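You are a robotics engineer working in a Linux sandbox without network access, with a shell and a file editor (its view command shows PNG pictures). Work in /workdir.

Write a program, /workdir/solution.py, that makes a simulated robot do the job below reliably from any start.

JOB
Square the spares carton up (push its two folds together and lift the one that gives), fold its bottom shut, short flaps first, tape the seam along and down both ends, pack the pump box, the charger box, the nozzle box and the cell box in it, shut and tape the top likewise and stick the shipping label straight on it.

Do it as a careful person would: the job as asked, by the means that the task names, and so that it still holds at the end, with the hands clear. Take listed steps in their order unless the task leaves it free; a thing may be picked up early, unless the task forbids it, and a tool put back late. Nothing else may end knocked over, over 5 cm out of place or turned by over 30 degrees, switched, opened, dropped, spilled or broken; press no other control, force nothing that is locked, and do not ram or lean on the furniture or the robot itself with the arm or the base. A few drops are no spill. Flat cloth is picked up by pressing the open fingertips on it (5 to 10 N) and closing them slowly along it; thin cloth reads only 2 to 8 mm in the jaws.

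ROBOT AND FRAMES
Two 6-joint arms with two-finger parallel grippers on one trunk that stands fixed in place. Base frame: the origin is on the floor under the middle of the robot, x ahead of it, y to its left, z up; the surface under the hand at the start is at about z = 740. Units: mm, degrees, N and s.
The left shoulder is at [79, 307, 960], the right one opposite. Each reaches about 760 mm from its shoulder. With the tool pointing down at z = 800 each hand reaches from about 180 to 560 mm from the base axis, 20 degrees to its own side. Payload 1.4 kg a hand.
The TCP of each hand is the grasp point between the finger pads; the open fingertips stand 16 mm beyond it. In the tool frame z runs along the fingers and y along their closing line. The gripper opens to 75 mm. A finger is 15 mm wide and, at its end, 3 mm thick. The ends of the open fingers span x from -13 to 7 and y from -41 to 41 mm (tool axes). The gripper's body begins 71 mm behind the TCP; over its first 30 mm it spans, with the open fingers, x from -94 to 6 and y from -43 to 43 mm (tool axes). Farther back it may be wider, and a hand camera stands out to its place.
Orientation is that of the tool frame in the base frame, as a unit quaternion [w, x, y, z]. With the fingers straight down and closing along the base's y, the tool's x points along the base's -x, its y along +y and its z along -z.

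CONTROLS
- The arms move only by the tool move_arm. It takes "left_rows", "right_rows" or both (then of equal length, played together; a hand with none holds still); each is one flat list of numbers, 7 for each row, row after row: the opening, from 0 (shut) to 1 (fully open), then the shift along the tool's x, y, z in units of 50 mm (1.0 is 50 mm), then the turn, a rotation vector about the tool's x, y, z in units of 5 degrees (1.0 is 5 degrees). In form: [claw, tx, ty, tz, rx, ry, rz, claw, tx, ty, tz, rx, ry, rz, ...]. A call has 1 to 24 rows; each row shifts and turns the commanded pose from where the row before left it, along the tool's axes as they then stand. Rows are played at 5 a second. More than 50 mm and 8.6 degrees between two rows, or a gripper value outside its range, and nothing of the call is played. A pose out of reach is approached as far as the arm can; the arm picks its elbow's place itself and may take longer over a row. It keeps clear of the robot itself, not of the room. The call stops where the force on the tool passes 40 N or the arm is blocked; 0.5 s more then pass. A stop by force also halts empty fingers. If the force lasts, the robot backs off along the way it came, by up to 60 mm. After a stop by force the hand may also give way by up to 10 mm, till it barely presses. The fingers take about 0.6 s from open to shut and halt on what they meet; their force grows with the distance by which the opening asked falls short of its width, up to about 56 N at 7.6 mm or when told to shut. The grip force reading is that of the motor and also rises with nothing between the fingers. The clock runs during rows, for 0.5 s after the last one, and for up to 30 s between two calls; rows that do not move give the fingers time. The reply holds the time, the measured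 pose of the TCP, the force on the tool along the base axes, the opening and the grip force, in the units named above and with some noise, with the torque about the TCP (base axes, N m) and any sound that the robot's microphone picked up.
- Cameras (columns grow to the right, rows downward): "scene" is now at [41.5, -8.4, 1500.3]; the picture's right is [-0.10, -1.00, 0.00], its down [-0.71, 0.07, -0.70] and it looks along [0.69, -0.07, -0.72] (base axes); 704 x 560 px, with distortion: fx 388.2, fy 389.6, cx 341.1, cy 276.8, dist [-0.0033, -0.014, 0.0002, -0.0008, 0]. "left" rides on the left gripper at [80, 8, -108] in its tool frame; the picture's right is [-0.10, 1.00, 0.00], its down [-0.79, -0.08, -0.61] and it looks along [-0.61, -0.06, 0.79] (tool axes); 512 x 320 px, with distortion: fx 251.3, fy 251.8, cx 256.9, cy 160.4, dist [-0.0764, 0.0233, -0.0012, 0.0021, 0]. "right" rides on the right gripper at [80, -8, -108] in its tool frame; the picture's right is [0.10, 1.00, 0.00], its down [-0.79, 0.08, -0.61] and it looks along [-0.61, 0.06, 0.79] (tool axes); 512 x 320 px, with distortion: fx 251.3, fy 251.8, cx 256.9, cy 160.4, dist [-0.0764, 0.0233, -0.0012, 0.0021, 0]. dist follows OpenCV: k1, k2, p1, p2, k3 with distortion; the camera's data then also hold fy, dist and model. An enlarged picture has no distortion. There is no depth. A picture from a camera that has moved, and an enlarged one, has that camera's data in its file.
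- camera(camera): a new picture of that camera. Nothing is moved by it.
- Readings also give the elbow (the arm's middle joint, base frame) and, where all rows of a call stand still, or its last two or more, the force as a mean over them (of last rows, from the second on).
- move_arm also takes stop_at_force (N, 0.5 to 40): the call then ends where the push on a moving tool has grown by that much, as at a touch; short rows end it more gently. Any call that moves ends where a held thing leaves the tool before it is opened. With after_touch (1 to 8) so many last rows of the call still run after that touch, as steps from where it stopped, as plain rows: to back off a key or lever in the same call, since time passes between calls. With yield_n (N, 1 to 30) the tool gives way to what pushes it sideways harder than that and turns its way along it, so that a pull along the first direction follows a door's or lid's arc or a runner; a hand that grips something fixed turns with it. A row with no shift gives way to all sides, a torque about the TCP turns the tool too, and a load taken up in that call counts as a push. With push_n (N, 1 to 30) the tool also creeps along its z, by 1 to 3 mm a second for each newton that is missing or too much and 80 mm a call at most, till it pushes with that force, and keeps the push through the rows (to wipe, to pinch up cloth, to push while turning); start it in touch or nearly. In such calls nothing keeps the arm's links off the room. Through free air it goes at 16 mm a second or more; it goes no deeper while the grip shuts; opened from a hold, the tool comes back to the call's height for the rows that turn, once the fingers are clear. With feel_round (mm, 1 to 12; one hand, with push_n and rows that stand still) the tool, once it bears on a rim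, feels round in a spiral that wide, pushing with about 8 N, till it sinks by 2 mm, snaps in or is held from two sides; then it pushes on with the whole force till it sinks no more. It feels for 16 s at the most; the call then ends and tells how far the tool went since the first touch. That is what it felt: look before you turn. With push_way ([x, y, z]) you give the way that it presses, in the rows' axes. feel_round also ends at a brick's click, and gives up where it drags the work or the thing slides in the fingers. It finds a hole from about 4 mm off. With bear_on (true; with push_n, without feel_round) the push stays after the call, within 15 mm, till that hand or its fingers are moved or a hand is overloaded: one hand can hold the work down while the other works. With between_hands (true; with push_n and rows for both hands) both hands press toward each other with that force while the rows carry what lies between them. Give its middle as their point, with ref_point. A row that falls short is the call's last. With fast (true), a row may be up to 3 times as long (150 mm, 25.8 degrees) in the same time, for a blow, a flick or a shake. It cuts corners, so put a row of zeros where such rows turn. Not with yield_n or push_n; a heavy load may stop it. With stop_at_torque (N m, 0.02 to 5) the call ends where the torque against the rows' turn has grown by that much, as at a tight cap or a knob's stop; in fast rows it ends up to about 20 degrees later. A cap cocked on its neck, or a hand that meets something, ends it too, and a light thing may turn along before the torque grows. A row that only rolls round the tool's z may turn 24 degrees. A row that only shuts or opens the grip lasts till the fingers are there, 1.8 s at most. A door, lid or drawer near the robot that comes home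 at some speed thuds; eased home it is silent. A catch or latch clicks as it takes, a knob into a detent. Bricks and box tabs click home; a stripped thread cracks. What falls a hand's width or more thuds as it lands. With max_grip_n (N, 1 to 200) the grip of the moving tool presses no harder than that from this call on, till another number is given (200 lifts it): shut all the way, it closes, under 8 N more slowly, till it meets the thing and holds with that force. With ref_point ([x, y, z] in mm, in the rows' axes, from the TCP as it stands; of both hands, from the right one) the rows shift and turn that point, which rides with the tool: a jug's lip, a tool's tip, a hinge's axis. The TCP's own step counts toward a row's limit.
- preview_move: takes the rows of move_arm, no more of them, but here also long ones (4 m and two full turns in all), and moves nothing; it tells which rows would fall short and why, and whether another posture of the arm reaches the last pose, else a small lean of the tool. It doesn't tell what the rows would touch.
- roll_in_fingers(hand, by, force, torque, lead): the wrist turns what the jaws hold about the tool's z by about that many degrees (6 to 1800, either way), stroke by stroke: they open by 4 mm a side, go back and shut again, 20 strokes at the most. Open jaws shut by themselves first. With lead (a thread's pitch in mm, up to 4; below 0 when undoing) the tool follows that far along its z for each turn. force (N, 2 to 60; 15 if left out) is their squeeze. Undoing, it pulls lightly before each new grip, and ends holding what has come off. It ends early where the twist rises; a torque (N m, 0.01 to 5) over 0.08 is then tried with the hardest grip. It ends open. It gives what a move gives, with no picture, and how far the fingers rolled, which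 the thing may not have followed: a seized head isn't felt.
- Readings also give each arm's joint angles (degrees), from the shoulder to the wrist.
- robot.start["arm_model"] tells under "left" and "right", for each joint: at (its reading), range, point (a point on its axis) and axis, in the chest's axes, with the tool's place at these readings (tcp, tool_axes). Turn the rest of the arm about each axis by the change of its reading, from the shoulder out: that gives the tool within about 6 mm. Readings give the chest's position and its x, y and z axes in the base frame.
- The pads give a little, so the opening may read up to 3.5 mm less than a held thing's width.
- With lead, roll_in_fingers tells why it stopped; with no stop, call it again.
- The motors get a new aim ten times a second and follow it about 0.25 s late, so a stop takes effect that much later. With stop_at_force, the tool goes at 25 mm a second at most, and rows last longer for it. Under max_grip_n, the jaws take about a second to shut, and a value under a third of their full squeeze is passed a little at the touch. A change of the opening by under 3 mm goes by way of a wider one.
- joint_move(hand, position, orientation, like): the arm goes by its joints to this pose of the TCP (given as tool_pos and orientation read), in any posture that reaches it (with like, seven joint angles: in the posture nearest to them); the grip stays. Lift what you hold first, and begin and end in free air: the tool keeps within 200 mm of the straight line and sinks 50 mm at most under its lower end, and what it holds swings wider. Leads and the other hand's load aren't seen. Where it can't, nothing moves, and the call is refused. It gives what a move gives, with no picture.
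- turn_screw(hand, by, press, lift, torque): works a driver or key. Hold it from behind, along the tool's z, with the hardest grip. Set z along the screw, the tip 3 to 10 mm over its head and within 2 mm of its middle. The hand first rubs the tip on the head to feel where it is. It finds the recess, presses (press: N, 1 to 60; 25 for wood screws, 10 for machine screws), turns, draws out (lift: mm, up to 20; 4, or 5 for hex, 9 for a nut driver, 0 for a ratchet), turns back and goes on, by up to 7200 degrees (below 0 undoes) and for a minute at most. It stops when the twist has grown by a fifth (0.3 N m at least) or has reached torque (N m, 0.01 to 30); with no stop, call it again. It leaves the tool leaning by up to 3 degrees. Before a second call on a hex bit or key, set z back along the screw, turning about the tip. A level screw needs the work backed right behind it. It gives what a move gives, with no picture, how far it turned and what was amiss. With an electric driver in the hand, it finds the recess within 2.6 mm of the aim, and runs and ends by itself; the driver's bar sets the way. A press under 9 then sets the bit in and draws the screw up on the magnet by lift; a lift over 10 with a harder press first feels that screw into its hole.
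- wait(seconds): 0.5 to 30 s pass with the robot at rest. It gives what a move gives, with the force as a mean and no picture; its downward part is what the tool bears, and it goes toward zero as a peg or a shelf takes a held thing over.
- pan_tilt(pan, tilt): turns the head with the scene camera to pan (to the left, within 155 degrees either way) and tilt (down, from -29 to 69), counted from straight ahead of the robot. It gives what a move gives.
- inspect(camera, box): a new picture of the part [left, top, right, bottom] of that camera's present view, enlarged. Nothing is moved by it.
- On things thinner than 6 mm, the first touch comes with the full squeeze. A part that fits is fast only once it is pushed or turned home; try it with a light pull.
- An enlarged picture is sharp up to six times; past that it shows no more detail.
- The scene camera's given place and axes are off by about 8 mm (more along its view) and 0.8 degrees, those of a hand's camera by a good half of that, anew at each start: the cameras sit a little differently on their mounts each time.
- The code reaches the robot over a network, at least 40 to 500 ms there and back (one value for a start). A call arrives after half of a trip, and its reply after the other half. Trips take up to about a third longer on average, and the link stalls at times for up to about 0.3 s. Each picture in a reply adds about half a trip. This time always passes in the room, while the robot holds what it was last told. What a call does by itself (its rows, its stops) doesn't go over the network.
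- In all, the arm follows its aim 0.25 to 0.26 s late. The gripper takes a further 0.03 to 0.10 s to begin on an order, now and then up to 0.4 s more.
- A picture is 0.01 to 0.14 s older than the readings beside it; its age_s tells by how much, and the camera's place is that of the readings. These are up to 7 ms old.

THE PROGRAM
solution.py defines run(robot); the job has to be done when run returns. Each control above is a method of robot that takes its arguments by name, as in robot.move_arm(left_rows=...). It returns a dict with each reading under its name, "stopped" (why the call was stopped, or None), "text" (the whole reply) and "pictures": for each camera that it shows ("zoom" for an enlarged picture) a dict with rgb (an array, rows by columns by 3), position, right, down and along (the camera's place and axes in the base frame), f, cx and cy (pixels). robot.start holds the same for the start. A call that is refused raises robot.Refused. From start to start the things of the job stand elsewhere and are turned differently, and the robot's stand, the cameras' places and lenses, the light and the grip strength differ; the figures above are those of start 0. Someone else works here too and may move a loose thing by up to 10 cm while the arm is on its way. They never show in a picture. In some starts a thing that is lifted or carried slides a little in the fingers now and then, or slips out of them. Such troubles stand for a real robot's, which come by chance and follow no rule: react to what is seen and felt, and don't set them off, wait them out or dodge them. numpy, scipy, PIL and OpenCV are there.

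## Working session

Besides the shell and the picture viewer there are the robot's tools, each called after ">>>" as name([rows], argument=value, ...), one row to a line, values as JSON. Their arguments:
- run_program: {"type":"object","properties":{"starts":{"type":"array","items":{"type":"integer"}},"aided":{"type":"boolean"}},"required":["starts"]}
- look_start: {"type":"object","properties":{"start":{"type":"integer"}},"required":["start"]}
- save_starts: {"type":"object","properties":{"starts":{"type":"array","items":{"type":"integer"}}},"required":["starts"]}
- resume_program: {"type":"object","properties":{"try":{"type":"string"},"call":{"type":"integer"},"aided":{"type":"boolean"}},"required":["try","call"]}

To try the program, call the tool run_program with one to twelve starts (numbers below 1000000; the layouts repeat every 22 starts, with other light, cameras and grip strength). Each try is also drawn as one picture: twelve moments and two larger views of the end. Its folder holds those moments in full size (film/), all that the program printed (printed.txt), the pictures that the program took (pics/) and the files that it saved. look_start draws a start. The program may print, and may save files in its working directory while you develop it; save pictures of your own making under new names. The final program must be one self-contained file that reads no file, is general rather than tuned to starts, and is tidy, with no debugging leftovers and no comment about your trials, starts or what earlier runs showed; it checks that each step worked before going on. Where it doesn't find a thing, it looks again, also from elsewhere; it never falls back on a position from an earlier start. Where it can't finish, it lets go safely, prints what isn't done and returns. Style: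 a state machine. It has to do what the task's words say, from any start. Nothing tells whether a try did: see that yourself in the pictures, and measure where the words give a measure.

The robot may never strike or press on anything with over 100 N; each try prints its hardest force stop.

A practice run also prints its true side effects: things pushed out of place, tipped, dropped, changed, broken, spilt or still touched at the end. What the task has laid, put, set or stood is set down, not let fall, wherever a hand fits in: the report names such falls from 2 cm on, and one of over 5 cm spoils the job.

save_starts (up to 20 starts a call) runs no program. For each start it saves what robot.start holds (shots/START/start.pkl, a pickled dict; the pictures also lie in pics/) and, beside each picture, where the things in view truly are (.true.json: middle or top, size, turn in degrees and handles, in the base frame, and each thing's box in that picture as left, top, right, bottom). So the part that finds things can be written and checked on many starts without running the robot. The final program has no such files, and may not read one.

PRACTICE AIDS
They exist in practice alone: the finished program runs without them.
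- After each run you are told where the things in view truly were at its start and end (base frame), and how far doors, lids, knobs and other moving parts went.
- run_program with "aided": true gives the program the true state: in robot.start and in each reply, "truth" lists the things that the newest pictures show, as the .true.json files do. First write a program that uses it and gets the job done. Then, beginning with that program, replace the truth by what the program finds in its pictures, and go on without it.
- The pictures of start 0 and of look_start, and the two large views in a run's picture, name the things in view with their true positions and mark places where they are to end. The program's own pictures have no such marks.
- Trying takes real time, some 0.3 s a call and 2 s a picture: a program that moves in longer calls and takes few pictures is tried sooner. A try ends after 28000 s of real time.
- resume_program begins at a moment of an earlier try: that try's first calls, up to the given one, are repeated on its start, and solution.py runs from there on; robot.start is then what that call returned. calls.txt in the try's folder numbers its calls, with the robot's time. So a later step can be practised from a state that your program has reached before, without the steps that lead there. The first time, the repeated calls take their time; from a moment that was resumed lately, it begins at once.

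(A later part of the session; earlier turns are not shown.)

```bash
cd /workdir; sed -n 1,470p src/6_job.py
```

```text
# ---------------------------------------------------------------------------------------------- the job

PARKED = vec(-75, -25, 140, 0, 90, 0)  # both arms stand aside like this, out of the head camera's way
TABLE = Block(vec(600, 0, TABLE_Z - 40), EYE, vec(430, 1200, 40))
ROOMY = 6.0  # a plan that costs more than this is not tried
CARRY_YAW, TAPING_YAW = 2.0, 33.0  # how the carton is turned for lifting it, and for taping it
SELF_GUARD = 36.0  # how much farther the robot itself keeps a forearm from the other hand
MOST_VISITS = 25
CREASE_HEIGHTS = (8.5, 7.0, 9.5, 5.5)  # of the right fingertip over the table, when its corner meets the crease
STEPS = ("square the carton up", "fold the bottom shut", "tape the bottom", "pack the boxes", "fold the top shut",
         "tape the top", "stick the label on")
AFTER_TROUBLE = {"pop_open": "square", "raise_walls": "square", "overbend": "square", "tape": "put_gun_down"}
Held = namedtuple("Held", "name grip origin")

# Where each box is set down: how far across the carton, and on what height. The first two are then pushed to
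# the walls, where the hand itself is too wide to set them.
LANES = {"pump": (10, 0), "charger": (-22, 0), "nozzle": (5, -2), "cell": (5, 26)}
WRIST_LANE = -26.0  # the hand leans so that the wrist keeps to this lane, with its motor short of the far flap
LABEL_ASIDE = 43.0  # from the seam
PINCH = 17.0  # how much of the label lies between the fingers

# The roller's way over the carton: its place along the seam and above the top, the gun's forward tilt,
# and the roller's push along the seam and upward.
IN_SIGHT = [(-160, 80, 10, 0, 0)]
AT_THE_START = [(-160, -50, -25, 0, 0)]
UP_THE_END = [(-132, up, -25, 5.2, 0) for up in (-50, -50, -33, -16)]
ON_TO_THE_TOP = [(-140, -6, -25, 0, 0), (-140, 21, -22, 0, 0), (-108, 23, -8, 0, 0), (-108, 11, 0, 0, -5),
                 (-108, 11, 0, 0, -7.5), (-80, 11, 0, 0, -7.5), (-50, 11, 0, 0, -7.5)]
ALONG_THE_TOP = [(-15, 11, 0, 0, -7.5), (20, 11, 5, 0, -7.5), (55, 11, 15, 0, -7.5), (85, 11, 29, 0, -7.5),
                 (105, 11, 41, 0, -7)]
OVER_THE_END = [(110, 17, 45, 0, 0), (143, 15, 50, 0, 0), (144, -13, 53, 0, 0)]
DOWN_THE_END = [(132, up, 53, -5.2, 0) for up in (-13, -13, -32, -50)]
CUTTING = [(133, -50, 45, -4, 0), (135, -50, 35, -3, 0), (138, -50, 25, -2, 0)]
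OFF_THE_END = [(150, -44, 30, 0, 0), (170, 0, 30, 0, 0), (160, 60, 20, 0, 0)]


class Roller:
    """Takes the gun's roller over a carton, and learns on the way where that really is."""

    def __init__(self, body, carton, grip=TAPING_GRIP):
        self.body, self.arm, self.carton, self.grip = body, body.right, carton, grip
        self.shift = np.zeros(3)  # from where the carton is seen to where it is felt, in its own axes
        self.aim_off = np.zeros(3)  # what makes up for the arm's sag and friction

    def path(self, stations):
        """The arm's joints for some stations, without and with the push."""
        arm, carton, free, pressing = self.arm, self.carton, [], []
        for along, up, tilt, *push in stations:
            axes = taping_axes(carton.along, tilt)
            roller = carton.top + carton.axes @ (vec(0, along, up) + self.shift + self.aim_off)
            free.append(arm.joints(*self.grip.tool_pose(roller - axes @ ROLLER, axes)))
            pressing.append(free[-1] + arm.give(free[-1], roller, carton.axes @ vec(0, *push)))
        return np.array(free), np.array(pressing)

    def go(self, stations):
        """Goes through stations; tells whether tape was heard being laid."""
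        self.body.sounds, touches = "", 0
        for station in stations:
            free, pressing = self.path([station])
            self.body.move({self.arm: self.arm.bearing(free) + pressing - free}, pace=8.0, settle=1)
            centre, axes = self.grip.thing_pose(*self.arm.pose())
            miss = (centre + axes @ ROLLER - self.carton.top) @ self.carton.axes - vec(0, *station[:2]) - self.shift
            pushing = np.sign(vec(0, *station[3:]))
            touches += pushing.any()
            if miss @ pushing < 18:  # else it has run over an edge
                self.shift += (0.8 if touches < 3 else 0.25) * miss * np.abs(pushing)
            self.aim_off -= 0.5 * miss.clip(-12, 12) * (pushing == 0)
            self.trace(station)
            if np.abs(miss * (pushing == 0)).max() > 28:
                raise Trouble("the gun is held up")
        return "rip" in self.body.sounds

    def trace(self, station):
        pass


class InTheWay(Trouble):
    """The gun or a box lies where the hands, given as balls, have to go."""

    def __init__(self, name, balls):
        super().__init__(f"the {name} is in the way")
        self.name, self.balls = name, balls


class Job:
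    """The state machine: each state does one step and names the next."""

    def __init__(self, robot):
        self.body = Body(robot)
        self.left, self.right = self.body.arms
        self.eyes = Eyes(self.body)
        self.carton = self.gun_home = self.label = self.leaflet = self.table = self.spot = None
        self.lying = {}  # the gun and the boxes, as long as they lie on the table
        self.lost = set()  # those of them that have to be looked for anew
        self.packed = {}
        self.label_slant = 0.0  # how the fingers are turned on the label
        self.held = {}  # for each hand that holds something
        self.rest = dict.fromkeys(self.body.arms, PARKED)
        self.to_do = list(STEPS)
        self.visits = Counter()

    def run(self):
        state = self.start
        while state:
            state = self.step(state)

    def step(self, state):
        """Runs one state. After trouble the hands come clear and the state looks and tries again."""
        name = state.__name__
        self.visits[name] += 1
        if self.visits[name] > MOST_VISITS:
            return self.give_up()
        try:
            if self.lying and state != self.survey:
                self.look_round()
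                self.lay_leftovers()
            try:
                return state()
            except InTheWay as trouble:
                print(f"{name}: {trouble}")
                self.make_way(trouble.name, trouble.balls)
                return state
        except (Trouble, self.body.robot.Refused) as trouble:
            print(f"{name}: {trouble}")
            self.come_clear()
            return getattr(self, AFTER_TROUBLE.get(name, name))

    def done(self, step):
        self.to_do = list(STEPS[STEPS.index(step) + 1:])

    def give_up(self):
        """Lays down what the hands hold and tells what is left undone."""
        for arm, held in list(self.held.items()):
            try:
                self.lay(arm, held.origin, check=False)
            except Trouble as trouble:
                print(f"the {held.name} is still in the {arm.name} hand: {trouble}")
        self.come_clear()
        print("Not done: " + "; ".join(self.to_do))

    def come_clear(self):
        """Takes the push off, draws the hands back and parks them; what has slipped from them counts as lost."""
        for arm, held in list(self.held.items()):
            if arm.width < held.grip.width - 6:
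                self.forget(arm)
                self.lying[held.name] = held.origin
                self.lost.add(held.name)
        busy = [arm for arm in self.body.arms if np.abs(arm.told - self.rest[arm]).max() > 8]
        for arm in busy:
            self.body.reset(arm)
        for arm in busy:
            try:
                back = UP - arm.pose()[1][:, 2]
                self.body.move({arm: arm.bearing(arm.nudged(arm.read, back * 30))}, pace=10.0)
                self.park(arm)
            except Trouble as trouble:
                print(f"the {arm.name} arm did not come clear: {trouble}")

    def lay_leftovers(self):
        """Lays down what a hand was carrying when trouble came."""
        if self.left in self.held:
            name, _, origin = self.held[self.left]
            self.ferry(name, lambda places: np.linalg.norm(places.centre - origin.centre, axis=-1) / 200)
        if self.right in self.held and self.held[self.right].name != "gun":
            self.lay(self.right, self.held[self.right].origin)
            self.park()
        if self.right in self.held and self.held[self.right].grip in CARRYING_GRIPS:
            self.move_gun(self.gun_rest())

    # ---- the room, and getting about in it

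    def room(self, but=None):
        """Everything that stands about, apart from the carton and from the thing named."""
        beside = Block(vec(500, self.table[1, 1] + 325, TABLE_Z), EYE, vec(330, 300, 50))  # whatever lies next to the table
        blocks = [TABLE, beside] + leaflet_blocks(*self.leaflet) + [feeder_block(self.label)]
        return blocks + [block for name, thing in self.lying.items() if name != but for block in blocks_of(thing)]

    def need_room(self, plans, limit=ROOMY, but=None):
        """Makes sure that plans are roomy enough to be tried."""
        gaps = {name: min(arm.clearance(plan.free, blocks_of(thing), opening=0).min() for arm, plan in plans.items())
                for name, thing in self.lying.items() if name != but}
        tightest = min(gaps, key=gaps.get, default=None)
        if tightest and gaps[tightest] < (4 if total_cost(plans) < limit else 12) and self.may_move(tightest):
            raise InTheWay(tightest, thinned(np.vstack([arm.balls(plan.free, 0)[0] for arm, plan in plans.items()])))
        if total_cost(plans) > limit:
            raise Trouble("no room for the hands")

    def may_move(self, name):
        return self.visits["moving the " + name] < 3 and not self.held

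    def travel(self, arm, goal, but=None, pace=40.0):
        """Takes one arm to goal through free air."""
        other = self.body.other(arm)
        blocks = self.room(but) + self.carton.blocks()
        way = arm.route(goal, blocks, other.balls()[0])
        if way is None:
            raise Trouble(f"no way for the {arm.name} arm")
        self.body.move({arm: arm.bearing(way)}, pace=pace if arm.load is NO_LOAD else 25.0)

    def approach(self, arm, goal):
        """Takes one arm close to the things, and makes sure that none has been moved meanwhile."""
        self.travel(arm, goal)
        for name in self.eyes.missing(self.lying | {"carton": self.carton}):
            raise Trouble(f"the {name} is no longer where it was")

    def look_round(self):
        for name in self.lost.union(self.eyes.missing(self.lying | {"carton": self.carton})):
            self.look_at(name)
            self.lost.discard(name)

    def look_at(self, name, loose=()):
        """Finds the carton, the gun or a box where it is now; loose names the flaps to be measured."""
        if name == "carton":
            standing = isinstance(self.carton, Carton)
            self.carton = self.eyes.carton(self.carton, loose) if standing else self.eyes.tube(self.carton)
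            return self.carton
        if name == "gun":
            self.lying[name] = self.eyes.gun(self.lying.get(name))
        else:
            others = [self.carton] + [self.lying[key] for key in self.lying if key == "gun"]
            self.lying[name] = self.eyes.box(name, self.lying.get(name), others)
        return self.lying[name]

    def park(self, *arms):
        """An empty hand goes aside; one that holds something goes back to where it lifted that."""
        for arm in arms or self.body.arms:
            if np.abs(arm.told - self.rest[arm]).max() > 8:
                self.travel(arm, self.rest[arm])

    def backed_off(self, arm, q, away, blocks, opening=None):
        """The roomiest posture a little way back from a touch."""
        back = -arm.pose(q)[1][:, 2]
        shifts = [unit(way) * far for way in (away, away + back, away + UP, away + back + UP, 3 * away + back)
                  for far in (18, 30, 45)]
        choices = np.array([move(q, shift) for move in (arm.shifted, arm.nudged) for shift in shifts])
        gained, bent = (arm.tip(choices) - arm.tip(q)) @ away, np.abs(choices - q).max(1)
        return choices[np.argmin(arm.cost(choices, choices, blocks, opening=opening) + 3 * np.exp(-gained / 6) + bent / 300)]

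    def pair(self, what, left, right, left_choices=None, right_choices=None, swivel=(24, 24)):
        """Plans both hands' touches so that they keep clear of each other; whichever first is better."""
        jobs = {self.left: (left, left_choices, swivel[0]), self.right: (right, right_choices, swivel[1])}
        best = None
        for first, second in (self.body.arms, self.body.arms[::-1]):
            touches, choices, turn_limit = jobs[first]
            plans = {first: first.plan(touches, choices, swivel=turn_limit)}
            others = [thinned(first.balls(q, touch.opening)[0]) for q, touch in zip(plans[first].free, touches)]
            touches, choices, turn_limit = jobs[second]
            plans[second] = second.plan(touches, choices, others, turn_limit)
            if best is None or total_cost(plans) < total_cost(best):
                best = plans
            if total_cost(best) < 1:
                break
        self.what = what
        return best

    def note(self, what, plans):
        pass

    def engage(self, plans, away=(), but=None):
        """Brings the hands to just short of their first touch, then on to it."""
        self.note(getattr(self, "what", ""), plans); self.what = ""
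        self.need_room(plans, but=but)
        for arm, plan in plans.items():
            touch = plan.touches[0]
            arm.opening = arm.width = touch.opening
            way = away[arm] if arm in away else -touch.into
            self.approach(arm, self.backed_off(arm, plan.free[0], way, touch.blocks, touch.opening))
        self.body.move({arm: plan.free[0] for arm, plan in plans.items()}, pace=8.0)

    def play(self, plans, what, steps=None, pace=8.0):
        """Makes the planned touches, or those of them that steps numbers, one after the other."""
        for k in steps or range(len(next(iter(plans.values())).free)):
            aims = {}
            for arm, plan in plans.items():
                arm.opening, give = plan.touches[k].opening, plan.pressing[k] - plan.free[k]
                aims[arm] = plan.free[k] + give * WRIST_GIVE / max(WRIST_GIVE, abs(give[3]))
            self.body.move(aims, pace=pace)
            self.trace(what, k)

    def let_go(self, away):
        """Takes the push off and backs each hand off, in the direction given for it."""
        self.body.move({arm: arm.read for arm in away}, pace=10.0, settle=1)
        blocks = self.room() + self.carton.blocks()
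        self.body.move({arm: self.backed_off(arm, arm.told, way, blocks) for arm, way in away.items()}, pace=10.0)

    def feel_table(self, postures):
        """Sets the fingertips on the table, lifts them a hair and tells how far off each arm's height is."""
        down = {}
        for arm, q in postures.items():
            place, axes = arm.pose(q)
            down[arm] = arm.shifted(q, UP * (TABLE_Z + 2 - (place + axes @ FINGERTIP)[2]))
        self.body.move({arm: arm.shifted(q, UP * 10) for arm, q in down.items()}, pace=10.0, settle=0)
        self.body.move({arm: q + arm.give(q, arm.pose(q)[0], -UP * 2.5) for arm, q in down.items()}, pace=3.0)
        level = {arm: float(np.clip(arm.tip()[2] - TABLE_Z - 2, -6, 4)) for arm in down}
        self.trace("table", *level.values())
        self.body.move({arm: arm.shifted(q, UP * (level[arm] + 2)) for arm, q in down.items()}, pace=6.0)
        return {arm: offset + 2 for arm, offset in level.items()}

    # ---- the states

    def start(self):
        """Parks the hands, shut, where they hide nothing."""
        self.body.move({arm: arm.told for arm in self.body.arms}, settle=0)
        for arm in self.body.arms:
            self.body.reset(arm)
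            arm.opening = 0.0
        self.body.move(dict.fromkeys(self.body.arms, PARKED), pace=40.0)
        return self.survey

    def survey(self):
        """Finds everything on the table; anew after each stage of the calibration."""
        self.leaflet, self.table = self.eyes.table()
        self.label = self.eyes.label(self.label)
        for name in ("carton", "gun", *BOX_SIZES):
            self.look_at(name)
        if not self.eyes.sightings:
            return self.calibrate_in_air
        if not any(sighting[-1] for sighting in self.eyes.sightings):
            return self.calibrate_on_table
        return self.square

    def calibrate_in_air(self):
        """Shows each hand's fingertips to the camera in many postures."""
        chance = np.random.default_rng(self.visits["calibrate_in_air"])
        for arm in self.body.arms:
            low, high = vec(300, -220 + 200 * arm.side, 890), vec(600, 240 + 120 * arm.side, 1000)
            self.show(arm, self.postures_in_sight(arm, chance.uniform(low, high, (3000, 3)), 50), 14, False)
        if self.eyes.calibrate() < 18:
            raise Trouble("the camera and the arms do not agree")
        return self.survey

    def calibrate_on_table(self):
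        """Shows the fingertips as they rest on the table, which ties the camera and the arms to its height."""
        chance, (near, far) = np.random.default_rng(self.visits["calibrate_on_table"]), self.table
        spots = np.column_stack([chance.uniform(near + 20, far - 20, (90000, 2)), np.full((90000, 2), (TABLE_Z, 0))])
        spots = spots[gaps_to_blocks(spots, self.room()[1:] + self.carton.blocks()) > 25, :3]
        for arm in self.body.arms:
            self.show(arm, self.postures_in_sight(arm, spots, 16, 55), 4, True)
        self.eyes.calibrate()
        return self.survey

    def postures_in_sight(self, arm, tips, berth, steepest=0):
        """Roomy postures with the fingertips at some of these points, where the camera sees them from the side."""
        axes = arm.any_axes(arm.base + AHEAD)
        axes = axes[-axes[:, 2, 2] >= cos_sin(steepest)[1]]
        swing = np.degrees(np.arctan2(*(tips - arm.base).T[1::-1]))
        axes = yawed(swing) @ axes[np.random.default_rng(0).integers(len(axes), size=len(tips))]
        q, sight = arm.joints(tips - axes @ FINGERTIP, axes), unit(self.eyes.wide.place - tips)
        able = (arm.play_left(q) > 12) & (q[:, 3] > -35) & (np.abs((sight * axes[..., 2]).sum(1)) < 0.72)
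        q, tips, sight = q[able][:2500], tips[able][:2500], sight[able][:2500]
        balls, need = arm.balls(q, 0.0)
        apart = np.linalg.norm(np.cross(balls[..., :3] - tips[:, None], sight[:, None]), axis=-1) - balls[..., 3]
        q = q[(apart[:, need > 0.6].min(1) > 24) & (arm.clearance(q, [TABLE]) > 14)]
        return q[arm.berth(q, self.room()[1:] + self.carton.blocks(), self.body.other(arm).balls()[0]) > berth]

    def show(self, arm, postures, count, on_table):
        """Gathers count sightings of the fingertips, in postures as unlike each other as may be."""
        picks = [0][:len(postures)]
        while len(picks) < min(2 * count, len(postures)):
            picks.append(cdist(postures * JOINT_TRAVEL, postures[picks] * JOINT_TRAVEL).min(1).argmax())
        first, spare, seen = list(postures[picks[:count]]), list(postures[picks[count:]]), 0
        while seen < count and first + spare:
            q = first.pop(cdist([arm.read], first).argmin()) if first else spare.pop(0)
            if on_table:
                self.approach(arm, arm.shifted(q, UP * 40))
                seen += self.sink(arm, q) and self.eyes.sight(arm, True)
                self.body.move({arm: arm.shifted(q, UP * 40)})
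            else:
                self.travel(arm, q)
                seen += self.eyes.sight(arm)
        self.park(arm)

    def sink(self, arm, q):
        """Lowers the fingertips from above q until they sink no further; tells whether that happened."""
        height = math.inf
        for depth in range(0, 31, 7):
            self.body.move({arm: arm.shifted(q, -UP * depth)}, pace=6.0)
            if height - arm.tip()[2] < 2:
                return True
            height = arm.tip()[2]
        return False

    def work_spot(self, but=None):
        """Where the carton is to stand: short of the leaflet, between the boxes (but one) and the gun."""
        x = np.clip(420, self.leaflet[0] - 235, self.leaflet[0] - 195)
        for y in range(-150, -330, -10):
            ring = Carton(x, y, TAPING_YAW, True).blocks()
            corners = np.vstack([box_corners(self.lying[name]) for name in BOX_SIZES if name != but])
            if gaps_to_blocks(np.column_stack([corners, 0 * corners[:, 0]]), ring).min() > 25 \
                    and y + 100 < corners[:, 1].min():
                break
        return vec(x, y)

    def at_the_folds(self, tube, aside, angle, squeeze, room=()):
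        """The touches that push the folds together while the right one is lifted to angle."""
        fold = tube.foot + tube.along * (HALF_LENGTH - 1) + tube.ahead * aside - UP
        lifted = tube.bent(angle).on_wall(-1, 168)[0] + tube.ahead * aside + UP * CREASE_HEIGHTS[0]
        line = unit(fold - lifted)
        hold = -tube.along * squeeze * (line @ tube.along) - UP * np.clip(squeeze * 0.5, 1.5, 8)
        return {self.left: Touch(fold, -tube.along, hold, room, how=ANYHOW),
                self.right: Touch(lifted, tube.along, line * squeeze, room, how=ANYHOW)}

    def plan_squeeze(self, tube, aside, but=None):
        """The fingertips lead with their lower corners: a push that misses the creases only locks the walls."""
        room = self.room(but)[1:] + [TABLE._replace(centre=TABLE.centre - UP * 2)]
        first, last = (self.at_the_folds(tube, aside, *numbers, room) for numbers in ((0, 17), (60, 3)))
        plans = {}
        for arm, slants, rolls in ((self.left, (22, 28, 33), (15, 25)), (self.right, (28, 35), (5, 15, 25))):
            way, choices = first[arm].into, []
            for slant, roll, forward, sign in itertools.product(slants, rolls, range(0, 46, 5), (1, -1)):
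                fingers = turn(tube.along, -forward) @ (way * math.tan(math.radians(slant)) - UP)
                choices.append(tool_axes(fingers, way * sign) @ yawed(-arm.side * roll))
            run_up = first[arm]._replace(point=first[arm].point - way * 24)
            plans[arm] = arm.plan([run_up, first[arm], last[arm]], np.array(choices), swivel=0)
        return plans

    def pop_open(self):
        """Pushes the two folds together and lifts the right one until the creases give."""
        tube, body, right, options = self.carton, self.body, self.right, []
        for but, aside in itertools.product([None] + list(filter(self.may_move, self.lying)), (0, -34, 34, -68, 68)):
            if not options or min(option[0] for option in options) > 2.5 + 2 * bool(but):
                plans = self.plan_squeeze(tube, aside, but)
                options.append((total_cost(plans) + 2 * bool(but), aside, plans))
        _, aside, plans = min(options, key=lambda option: option[0])
        self.note("pop %d" % aside, plans)
        self.need_room(plans, 2 * ROOMY)
        inward, level = {arm: plan.touches[0].into for arm, plan in plans.items()}, dict.fromkeys(plans, 0.0)

        def posture(angle, squeeze):
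            return {arm: arm.touching(touch._replace(point=touch.point + UP * level[arm]), arm.pose(plans[arm].free[0])[1])[1]
                    for arm, touch in self.at_the_folds(tube, aside, angle, squeeze).items()}

        def go_through(angles, squeezes, pace):
            steps = [posture(*numbers) for numbers in zip(angles, squeezes)]
            body.move({arm: [step[arm] for step in steps] for arm in plans}, pace=pace, jolts=0)
            self.trace("pop", angles[-1], max(squeezes), body.span(), right.tip()[2] - height)
            return body.span()

        def beside():
            return {arm: arm.shifted(q, -inward[arm] * 24) for arm, q in posture(0, 0).items()}

        for arm, q in beside().items():
            arm.opening = 0.0
            self.approach(arm, arm.shifted(q, UP * 40))
        level = self.feel_table(beside())
        height = TABLE_Z + level[right] + CREASE_HEIGHTS[self.visits["squeezing"] % len(CREASE_HEIGHTS)]
        level[right] = height - TABLE_Z - CREASE_HEIGHTS[0]
        self.visits["squeezing"] += 1
        self.lost.update(BOX_SIZES)
        for _ in range(3):
            body.move(beside(), pace=6.0, settle=1)
            go_through((0, 0), (0, 3), 5.0)
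            miss = height - right.tip()[2]
            if abs(miss) < 1.3:
                break
            level[right] += 0.7 * np.clip(miss, -4, 4)
        flat = go_through((0, 0), (6, 9), 6.0)
        if flat < 2 * (HALF_LENGTH + HALF_WIDTH) - 30:
            raise Trouble("a finger has slipped off its fold")
        for hardest in (14, 20):
            angles = range(0, 31, 6)
            if go_through(angles, np.interp(angles, (12, 30), (hardest, 11)), 12.0) < flat - 6:
                break
            go_through((15, 0), (9, 9), 12.0)
        else:
            go_through((0,), (0,), 10.0)
            raise Trouble("the creases do not give")
        for angle, squeeze in ((36, 11.0), (42, 10.0), (48, 9.0), (54, 8.0), (60, 3.0)):
            if right.push(right.tip()) @ unit(self.left.tip() - right.tip()) < 0.6 * squeeze:
                break
```

```bash
cd /workdir; sed -n 470,900p src/6_job.py
```

```text
                break
            go_through((angle,), (squeeze,), 10.0)
        go_through((min(60, angle + 9),), (3,), 12.0)
        body.wait(4)
        go_through((20,), (0,), 10.0)
        self.carton = tube.bent(20)
        body.move({arm: arm.shifted(arm.told, UP * 25 - inward[arm] * 35) for arm in plans}, pace=10.0)
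        self.park()
        return self.square

    def stop_at_foot(self, tubes, aside):
        """The touches of the left fingertip as a stop at the foot of the walls, while they pass through tubes."""
        touches = []
        for tube in tubes:
            steep = np.interp(tube.angle, (40, 60), (0, 1))
            foot = tube.foot + tube.along * (HALF_LENGTH + 1) + tube.ahead * aside + UP * 2 + tube.slope() * 9 * steep
            touches.append(Touch(foot, -tube.along, -tube.along * 2 - UP * 2.5 * (1 - steep), self.room() + tube.blocks()))
        return touches

    def raise_walls(self):
        """The edge of the right fingers pushes the top fold toward the left finger, till the walls lean over that.

        Where the boxes leave the left hand too little room, it shoves the carton away from them meanwhile.
        """
        tube, room = self.carton, self.room()
        angles = np.linspace(tube.angle - 4, 112, 9)
        pushes = [turn(tube.ahead, max(-23, 8 - 0.42 * angle)) @ tube.along for angle in angles]

        def plan(shove, aside):
            tubes = [tube.bent(angle, np.interp(angle, (45, 100), (0, shove))) for angle in angles]
            options = []
            for forward in (0, 15, 30, 45):
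                downs = [turn(push, -forward) @ np.cross(push, tube.ahead) for push in pushes]
                edge = []
                for bent, push, down in zip(tubes, pushes, downs):
                    fold = bent.on_wall(-1, 2 * HALF_WIDTH + CARD / 2)[0] + tube.ahead * aside
                    tip = fold + down * np.clip(fold[2] - TABLE_Z - 12, 8, 28) - push * 6
                    edge.append(Touch(tip, np.zeros(3), push * (2.5 if bent.angle < 60 else 1.8), room, how=ANYHOW))
                choices = [tool_axes(down, np.cross(down, push))[None] for push, down in zip(pushes, downs)]
                options.append((self.right.plan(edge, choices).cost + forward / 200, edge, choices))
            _, edge, choices = min(options, key=lambda option: option[0])
            return self.pair("raise", self.stop_at_foot(tubes, aside), edge, None, choices), tubes

        plans, tubes = roomiest(plan, itertools.product((30, 70, 110), (0, -34, 34)))
        self.engage(plans, {self.right: UP * 0.5 - tube.along})
        self.play(plans, "raise")
        self.body.wait(6)
        back = [self.right.shifted(q, tubes[-1].foot - bent.foot) for q, bent in zip(plans[self.right].free, tubes)
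                if bent.angle > 70][::-1]
        self.body.move({self.left: [plans[self.left].free[-1]] * len(back), self.right: back}, pace=8.0)
        self.carton = tubes[-1].bent(60)
        self.let_go({self.left: tube.along, self.right: UP * 0.5 - tube.along})
        self.park()
        return self.square

    def square(self):
        """Chooses the next step by how far the carton stands open."""
        tube = self.look_at("carton")
        if tube.angle > 85 or tube.shut:
            return self.stand
        return self.pop_open if tube.angle < 5 else self.raise_walls if tube.angle < 45 else self.overbend

    def overbend(self):
        """The right fingers straddle the top fold and bend the walls so far past square that they spring back to it.

        Once the walls lean over, pressing down bends them on, and the left finger is no longer needed as a stop.
        """
        tube, room = self.carton, self.room()
        angles = [tube.angle, *np.linspace(tube.angle, 103, 5), 114, 125, 135, 135, 122, 108, 94]
        downs = [0, *np.linspace(0.5, 4, 5), 4, 4, 4, 7, 2, 1, 0]
        pushes = [0, 1.5, 2, 2, 2, 1.5, 1, 1, 1, 2, 0, 0, 0]

        def plan(shove, aside):
            shoves = np.interp(range(len(angles)), (1, 5), (0, shove))
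            tubes, fork, choices = [tube.bent(*numbers) for numbers in zip(angles, shoves)], [], []
            for bent, down, push in zip(tubes, downs, pushes):
                on_wall = bent.on_wall(-1, 2 * HALF_WIDTH - 29)[0] + tube.ahead * aside
                on_top = bent.foot + bent.slope() * 2 * HALF_WIDTH - tube.along * (HALF_LENGTH - 29) + UP * CARD / 2
                across = on_top + tube.ahead * aside - on_wall
                into = unit(np.cross(across, tube.ahead))
                fork.append(Touch(on_wall + across / 2, into, tube.along * push - UP * down, room + bent.blocks(),
                                  np.linalg.norm(across) + (0 if fork else 16), how=ANYHOW))
                choices.append(np.array([tool_axes(turn(across, forward) @ into, across * sign)
                                         for forward in range(-60, 61, 10) for sign in (1, -1)]))
            stop = self.stop_at_foot(tubes[:6] + tubes[5:6] * 7, aside)
            return self.pair("square", stop, fork, None, choices, (24, 11)), tubes

        to_the_spot = np.clip(tube.foot[1] - self.work_spot()[1], -60, 0)
        plans, tubes = roomiest(plan, itertools.product(to_the_spot + vec(0, 30, 60, 90), (0, -30, 30)))
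        self.engage(plans)
        self.play(plans, "square", range(6))
        self.carton = tubes[5]
        del plans[self.left]
        self.let_go({self.left: tube.along})
        self.park(self.left)
        self.play(plans, "square", range(6, 10))
        self.body.wait(6)
        self.play(plans, "square", range(10, 13))
        self.carton = tubes[-1]
        self.let_go({self.right: UP - tube.along})
        self.park()
        return self.square

    def plan_carry(self, start, end, rolls, ends):
        """Holds the carton by its end walls and moves it from start to end, rolling it about its length.

        start and end are (middle, yaw); ends tells how far it reaches below and above its middle at roll 0.
        The left hand's open fingertips turn it; the right hand's shut ones are the pivot.
        """
        count = 2 + int(max(abs(rolls[1] - rolls[0]) / 15, abs(end[1] - start[1]) / 12))
        poses = [(start[0], start[1], rolls[0])]
        for share in np.linspace(0, 1, count):
            roll = rolls[0] + (rolls[1] - rolls[0]) * share
            c, s = cos_sin(roll)
            middle = start[0] + (end[0] - start[0]) * share
            middle[2] = TABLE_Z + max(ends[0] * c, -ends[1] * c) + (HALF_WIDTH + CARD / 2) * abs(s) + 20
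            poses.append((middle, start[1] + (end[1] - start[1]) * share, roll))
        poses.append((end[0] - UP * 3, end[1], rolls[1]))
        spins = [across + off for across in (90, 270) for off in range(-45, 46, 15)]
        spin, tilt = np.array(list(itertools.product(spins, range(-40, 41, 8)))).T
        room, touches, choices = self.room(), {self.left: [], self.right: []}, []
        for middle, yaw, roll in poses:
            axes = yawed(yaw) @ turn(LEFT, roll)
            hull = Block(middle + axes[:, 2] * (ends[1] - ends[0]) / 2, axes,
                         vec(HALF_WIDTH, HALF_LENGTH, sum(ends) / 2) + CARD / 2)
            for arm, opening in ((self.left, 72.0), (self.right, 0.0)):
                into = -axes[:, 1] * arm.side
                touches[arm].append(Touch(middle - into * hull.half[1], into, into * 6.5 + UP * 0.6, room + [hull],
                                          opening, how=GRIPPING))
            choices.append(axes @ turn(LEFT, spin) @ turn(UP, tilt) @ tool_axes(-LEFT, UP))
        return self.pair("carry", touches[self.left], touches[self.right], choices, swivel=(8, 24))

    def carry(self, plans, result):
        self.engage(plans)
        for k in range(len(plans[self.left].free)):
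            self.play(plans, "carry", [k], pace=10.0)
            if not 215 < self.body.span() < 285:
                raise Trouble("the carton is not between the hands")
        self.carton = result
        self.body.move({arm: plan.free[-1] for arm, plan in plans.items()}, pace=8.0)
        self.let_go({arm: result.along * arm.side for arm in plans})
        self.park()

    def stand(self):
        """Rolls the lying carton's near end up."""
        tube = self.look_at("carton")
        if not tube.shut:
            self.done("square the carton up")
            self.spot = self.work_spot()
        result = Carton(*self.spot, CARRY_YAW, not tube.shut)
        self.carry(self.plan_carry((tube.middle(), tube.yaw), (result.centre, result.yaw), (-90, 0),
                                    (HALF_HEIGHT + FLAP * result.stilts, HALF_HEIGHT + FLAP)), result)
        return self.pack if tube.shut else self.fold_short

    def lay_down(self):
        """Rolls the taped bottom away from the robot, which is half of turning the carton over."""
        carton = self.look_at("carton")
        if abs(carton.yaw - CARRY_YAW) > 8:
            self.swivel_carton(CARRY_YAW)
            return self.lay_down
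        result = Tube(*self.spot, CARRY_YAW, 90, shut=True)
        self.carry(self.plan_carry((carton.centre, carton.yaw), (result.middle(), result.yaw), (0, 90),
                                    (HALF_HEIGHT + FLAP, HALF_HEIGHT)), result)
        return self.square

    def fold_pair(self, sides, up, moment, angles):
        """Folds two facing flaps inward together, so that their pushes cancel."""
        carton, room = self.carton, self.room()
        sides = dict(zip(self.body.arms, sides))

        def plan(aside):
            touches = {arm: [] for arm in sides}
            for share in np.linspace(0, 1, 7):
                bent = carton.folded(**{side: carton.flaps[side] + (angles - carton.flaps[side]) * share
                                        for side in sides.values()})
                for arm, side in sides.items():
                    point, into = bent.on_flap(side, up, aside)
                    force = into * moment / up * 1000 * min(1, 0.15 + share * 3)
                    touches[arm].append(Touch(point, into, force, room + bent.blocks()))
            return self.pair("fold", touches[self.left], touches[self.right]), aside

        plans, _ = roomiest(plan, zip((0, 30, -30)))
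        self.engage(plans)
        done = self.press_along(plans)
        if done == 6:
            self.body.wait(5)
        self.body.move({arm: plan.free[done // 2:done + 1][::-1] for arm, plan in plans.items()}, pace=10.0)
        self.carton = carton.folded(**{side: max(carton.flaps[side], angles * done / 10) for side in sides.values()})
        self.let_go({arm: -plan.touches[done // 2].into for arm, plan in plans.items()})
        self.park()
        return done == 6

    def press_along(self, plans):
        """Plays touches, pushing harder where a fingertip lags; tells the last touch that was tried."""
        extra = dict.fromkeys(plans, 0.0)
        for k in range(1, len(plans[self.left].free)):
            for _ in range(4):
                aims = {}
                for arm, plan in plans.items():
                    touch = plan.touches[k]
                    give = arm.give(plan.free[k], touch.point, touch.force + touch.into * extra[arm])
                    aims[arm] = plan.free[k] + give * min(1, (WRIST_GIVE + 1.5) / abs(give[3]))
                self.body.move(aims, pace=8.0)
                self.trace("fold", k, *extra.values())
                lags = {arm: (arm.tip(plan.free[k]) - arm.tip()) @ plan.touches[k].into for arm, plan in plans.items()}
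                extra = {arm: np.clip(extra[arm] + lag / 5, -3, 6) for arm, lag in lags.items()}
                if max(lags.values()) < 6:
                    break
            if max(lags.values()) > 15:
                break
        return k

    def fold_short(self):
        carton = self.look_at("carton", SHORT_FLAPS)
        if min(carton.flaps[side] for side in SHORT_FLAPS) < 45:
            self.fold_pair(SHORT_FLAPS, 60, 0.22, 110)
            return self.fold_short
        return self.crease_short

    def crease_short(self):
        """Pinches a short flap against its wall, far past shut, so that it springs back to shut."""
        carton = self.look_at("carton", SHORT_FLAPS)
        springy = [(arm, side) for arm, side in zip(self.body.arms, SHORT_FLAPS) if carton.flaps[side] < 82]
        if not springy:
            return self.fold_long
        arm, side = springy[0]
        middle, out, half = carton.hinge(side)
        choices = []
        for lean, forward, sign in itertools.product((15, 20, 25, 30), range(-60, 61, 10), (1, -1)):
            c, s = cos_sin(lean)
            closing = -out * c + UP * s
            choices.append(tool_axes(turn(closing, forward) @ (-out * s - UP * c), closing * sign))
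        first = min(carton.flaps[side], 85)
        stages = [(first, 58, 75), ((first + 107) / 2, 58, 70), (107, 55, 62), (125, 51, 50), (137, 47, 40),
                  (152, 42, 24)]
        best = None
        for aside, sign in itertools.product((0, 25, 45), (1, -1)):
            touches = []
            for angle, up, opening in stages:
                bent = carton.folded(**{side: angle})
                blocks = self.room() + [block for block, name in zip(bent.blocks(), list(SIDES) * 2) if name != side]
                touches.append(Touch(bent.on_flap(side, up, aside)[0], -UP, -UP * 3, blocks, opening, sign, ANYHOW))
            plan = arm.plan(touches, np.array(choices[sign < 0::2]), swivel=0)
            if best is None or plan.cost + aside / 200 < best[0]:
                best = plan.cost + aside / 200, plan
        plan = best[1]
        self.what = "crease"
        self.engage({arm: plan})
        self.play({arm: plan}, "crease", pace=6.0)
        self.body.wait(6)
        for k in (3, 1):
            arm.opening = plan.touches[k].opening
            self.body.move({arm: plan.free[k]}, pace=8.0)
        self.carton = carton.folded(**{side: 90})
        self.body.move({arm: arm.shifted(arm.told, -arm.pose(plan.free[0])[1][:, 2] * 50)})
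        self.park(arm)
        return self.crease_short

    def fold_long(self):
        """Turns the carton to where both hands have room for taping, and folds the long flaps."""
        carton = self.look_at("carton", LONG_FLAPS)
        if self.plan_taping(carton)[0] > 2:
            yaws = np.arange(22, 44, 2.5)
            costs = [min(self.plan_taping(carton.moved(*self.swivel_goal(), yaw))[0], 50) for yaw in yaws]
            best = yaws[1 + np.convolve(costs, (1, 2, 1), "valid").argmin()]
            if abs(best - carton.yaw) > 3:
                self.swivel_carton(best)
                return self.fold_long
        if min(carton.flaps[side] for side in LONG_FLAPS) < 38:
            if self.fold_pair(LONG_FLAPS, 64, 0.52, 84):
                return self.fold_long
            print("a long flap catches on a short one")
            self.look_at("carton", LONG_FLAPS)
            self.swivel_carton(CARRY_YAW)
            self.carton = self.carton.folded(**dict.fromkeys(SHORT_FLAPS, 66))
            return self.crease_short
        self.done("fold the bottom shut" if carton.stilts else "fold the top shut")
        return self.fetch_gun

    def swivel_goal(self):
        """As near its spot as the carton gets by being pushed lengthwise."""
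        centre, along = self.carton.centre[:2], self.carton.along[:2]
        return centre + along * np.clip((self.spot - centre) @ along, -50, 50)

    def swivel_carton(self, yaw):
        """Turns the carton on the table by pushing its end walls near opposite corners."""
        carton, room, touches = self.carton, self.room(), {self.left: [], self.right: []}
        shift, yaw = self.swivel_goal() - carton.centre[:2], yaw + math.copysign(3, yaw - carton.yaw)
        for share in np.linspace(0, 1, 4):
            moved = carton.moved(*(carton.centre[:2] + shift * share), carton.yaw + (yaw - carton.yaw) * share)
            for arm in touches:
                into = -moved.along * arm.side
                point = moved.centre - into * (HALF_LENGTH + CARD / 2) + UP * 22
                point -= moved.across * arm.side * math.copysign(52, yaw - carton.yaw)
                touches[arm].append(Touch(point, into, into * 0.3, room + moved.blocks()))
        plans = self.pair("swivel", touches[self.left], touches[self.right])
        self.engage(plans)
        self.play(plans, "swivel")
        self.carton = moved
        self.let_go({arm: moved.along * arm.side for arm in plans})
        self.park()

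    # ---- taking things up and putting them down

    def grip_cost(self, arm, name, thing, grip):
        """How tight it is to take or lay a thing there (or at each of many places) with that grip."""
        q = arm.joints(*grip.tool_pose(thing.centre, thing.axes))
        both = np.array([q, arm.shifted(q, UP * 50)])
        return arm.cost(both, both, self.room(name) + self.carton.blocks(), opening=grip.width + 26).max(0)

    def take(self, arm, name, grip):
        thing = self.lying[name]
        q = arm.joints(*grip.tool_pose(thing.centre, thing.axes))
        arm.opening = arm.width = grip.width + 26
        self.approach(arm, arm.shifted(q, UP * 50))
        self.body.trim(arm, q)
        self.close_on(arm, Held(name, grip, thing))
        del self.lying[name]
        if name == "gun":
            self.gun_home = self.gun_home or thing
        self.rest[arm] = arm.shifted(q, UP * 25)
        self.body.move({arm: arm.bearing(self.rest[arm])}, pace=8.0)

    def close_on(self, arm, held):
        opening = arm.opening
        self.body.grip(arm, 0.0, 200 if held.name == "gun" else 35)
        self.trace("grip", held.name, arm.width)
        if not -4.5 < arm.width - held.grip.width < 3:
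            self.body.grip(arm, opening)
            self.lost.update({held.name} & set(self.lying))
            raise Trouble(f"the {held.name} is not between the fingers")
        self.held[arm], arm.load = held, held.grip.load

    def forget(self, arm):
        self.rest[arm], arm.load = PARKED, NO_LOAD
        return self.held.pop(arm)

    def release(self, arm, play):
        self.body.grip(arm, self.forget(arm).grip.width + play)

    def lay(self, arm, place, check=True):
        """Sets what a hand holds down on the table."""
        name, grip, _ = self.held[arm]
        q = arm.joints(*grip.tool_pose(place.centre, place.axes))
        (self.approach if check else self.travel)(arm, arm.shifted(q, UP * 25))
        self.trace("load", name)
        self.body.move({arm: [arm.bearing(q), arm.shifted(q, -UP * 3)]}, pace=5.0)
        self.release(arm, 26)
        self.lying[name] = place
        self.body.move({arm: arm.shifted(q, UP * 50)})

    # ---- packing

    def pack(self):
        """Puts the next box into the carton; the left hand brings it nearer first if need be."""
        name = next((name for name in BOX_SIZES if name not in self.packed), None)
        if name is None:
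            self.done("pack the boxes")
            return self.fold_short
        self.look_at("carton")
        box, grips = self.look_at(name), self.packing_grips(name)
        grip = min(grips, key=lambda grip: self.grip_cost(self.right, name, box, grip))
        if self.grip_cost(self.right, name, box, grip) > 2:
            self.bring_nearer(name, grips)
            return self.pack
        self.take(self.right, name, grip)
        way = self.way_in(grip, self.lane(name))
        self.approach(self.right, way[0])
        self.set_in(name, way, self.go_in(way))
        return {"pump": self.centre_pump, "charger": self.make_room}.get(name, self.pack)

    def bring_nearer(self, name, grips):
        """Lays a box where the right hand can take it, or else takes away the one that lies there."""
        if self.ferry(name, lambda places: np.min([self.grip_cost(self.right, name, places, grip) for grip in grips], 0)):
            return
        others = [other for other in self.lying if other not in (name, "gun") and self.may_move(other)]
        if not others:
            raise Trouble(f"no way to bring the {name} box nearer")
        nearest = min(others, key=lambda other: np.linalg.norm(self.lying[other].centre - self.right.base))
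        raise InTheWay(nearest, vec(*self.right.base[:2], TABLE_Z, 520)[None])

    def packing_grips(self, name):
        return [box_grip(BOX_SIZES[name] / 2, 0, side, 14 if name in ("nozzle", "cell") else 20) for side in (1, -1)]

    def lane(self, name):
        across, height = LANES[name]
        x, y, _ = self.carton.centre + self.carton.across * across
        return box_block(name, x, y, self.carton.yaw + 90, TABLE_Z + 2 * CARD + height)

    def leaning(self, place):
        """A box's place in the carton, tipped on its near edge as the leaning hand holds it there."""
        across = (place.centre - self.carton.centre) @ self.carton.across
        lean = math.degrees(math.atan2(across - WRIST_LANE, HAND[0]))
        return Block(place.centre + UP * place.half[1] * abs(cos_sin(lean)[1]),
                     turn(self.carton.along, -lean) @ place.axes, place.half)

    def way_in(self, grip, place):
        """The roomiest way down between the flaps to a box's place, which may be reached either way round."""
        arm, carton, place, options = self.right, self.carton, self.leaning(place), []
        blocks = self.room() + carton.blocks()
        outward = np.cross(place.centre - arm.base, UP)
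        highest = carton.top[2] + FLAP + 45 - place.centre[2]
        heights = np.append(np.linspace(highest, 48, 6), (28, 10, 0))
        inward = -carton.across * ((place.centre - carton.centre) @ carton.across)
        centres = place.centre + heights[:, None] * UP + np.interp(heights, (48, 80), (0, 0.5))[:, None] * inward
        for end_for_end, lean in itertools.product((0, 180), (0, 12, 24)):
            axes = turn(outward, np.interp(heights, (highest / 2, highest), (0, lean))) @ place.axes
            way = arm.joints(*grip.tool_pose(centres, axes @ yawed(end_for_end)))
            cost = arm.cost(way[:-1], way[:-1], blocks, opening=grip.width).max()
            options.append((cost + lean / 100 + abs(way[-1, 5]) / 100, way))
        cost, way = min(options, key=lambda option: option[0])
        self.note("in", {arm: Plan(way, way, (), cost)})
        if cost > ROOMY:
            raise Trouble("no way into the carton")
        return way

    def go_in(self, way):
        """Goes down to where the hand is still clear of the packed boxes; tells how it has to be aimed off there."""
        self.body.move({self.right: self.right.bearing(way[:-4])}, pace=12.0, settle=0)
        return self.body.trim(self.right, way[-4])

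    def go_down(self, way, offset):
        """Goes the rest of the way in, and makes sure that nothing held the hand up."""
        arm = self.right
        self.body.move({arm: arm.bearing(arm.shifted(way[-3:-1], offset))}, pace=6.0)
        miss = arm.pose(way[-2])[0] - arm.pose()[0]
        self.trace("down", str(offset), str(miss))
        if miss[2] > -6:
            self.body.move({arm: arm.shifted(arm.told, miss.clip(-4, 4) * (1, 1, 0))}, pace=6.0, settle=1)
            self.body.move({arm: arm.shifted(arm.told, UP * (min(miss[2], 3) - 12))}, pace=5.0)
        self.trace("down", str(arm.pose()[0] - arm.pose(way[-1])[0]))
```

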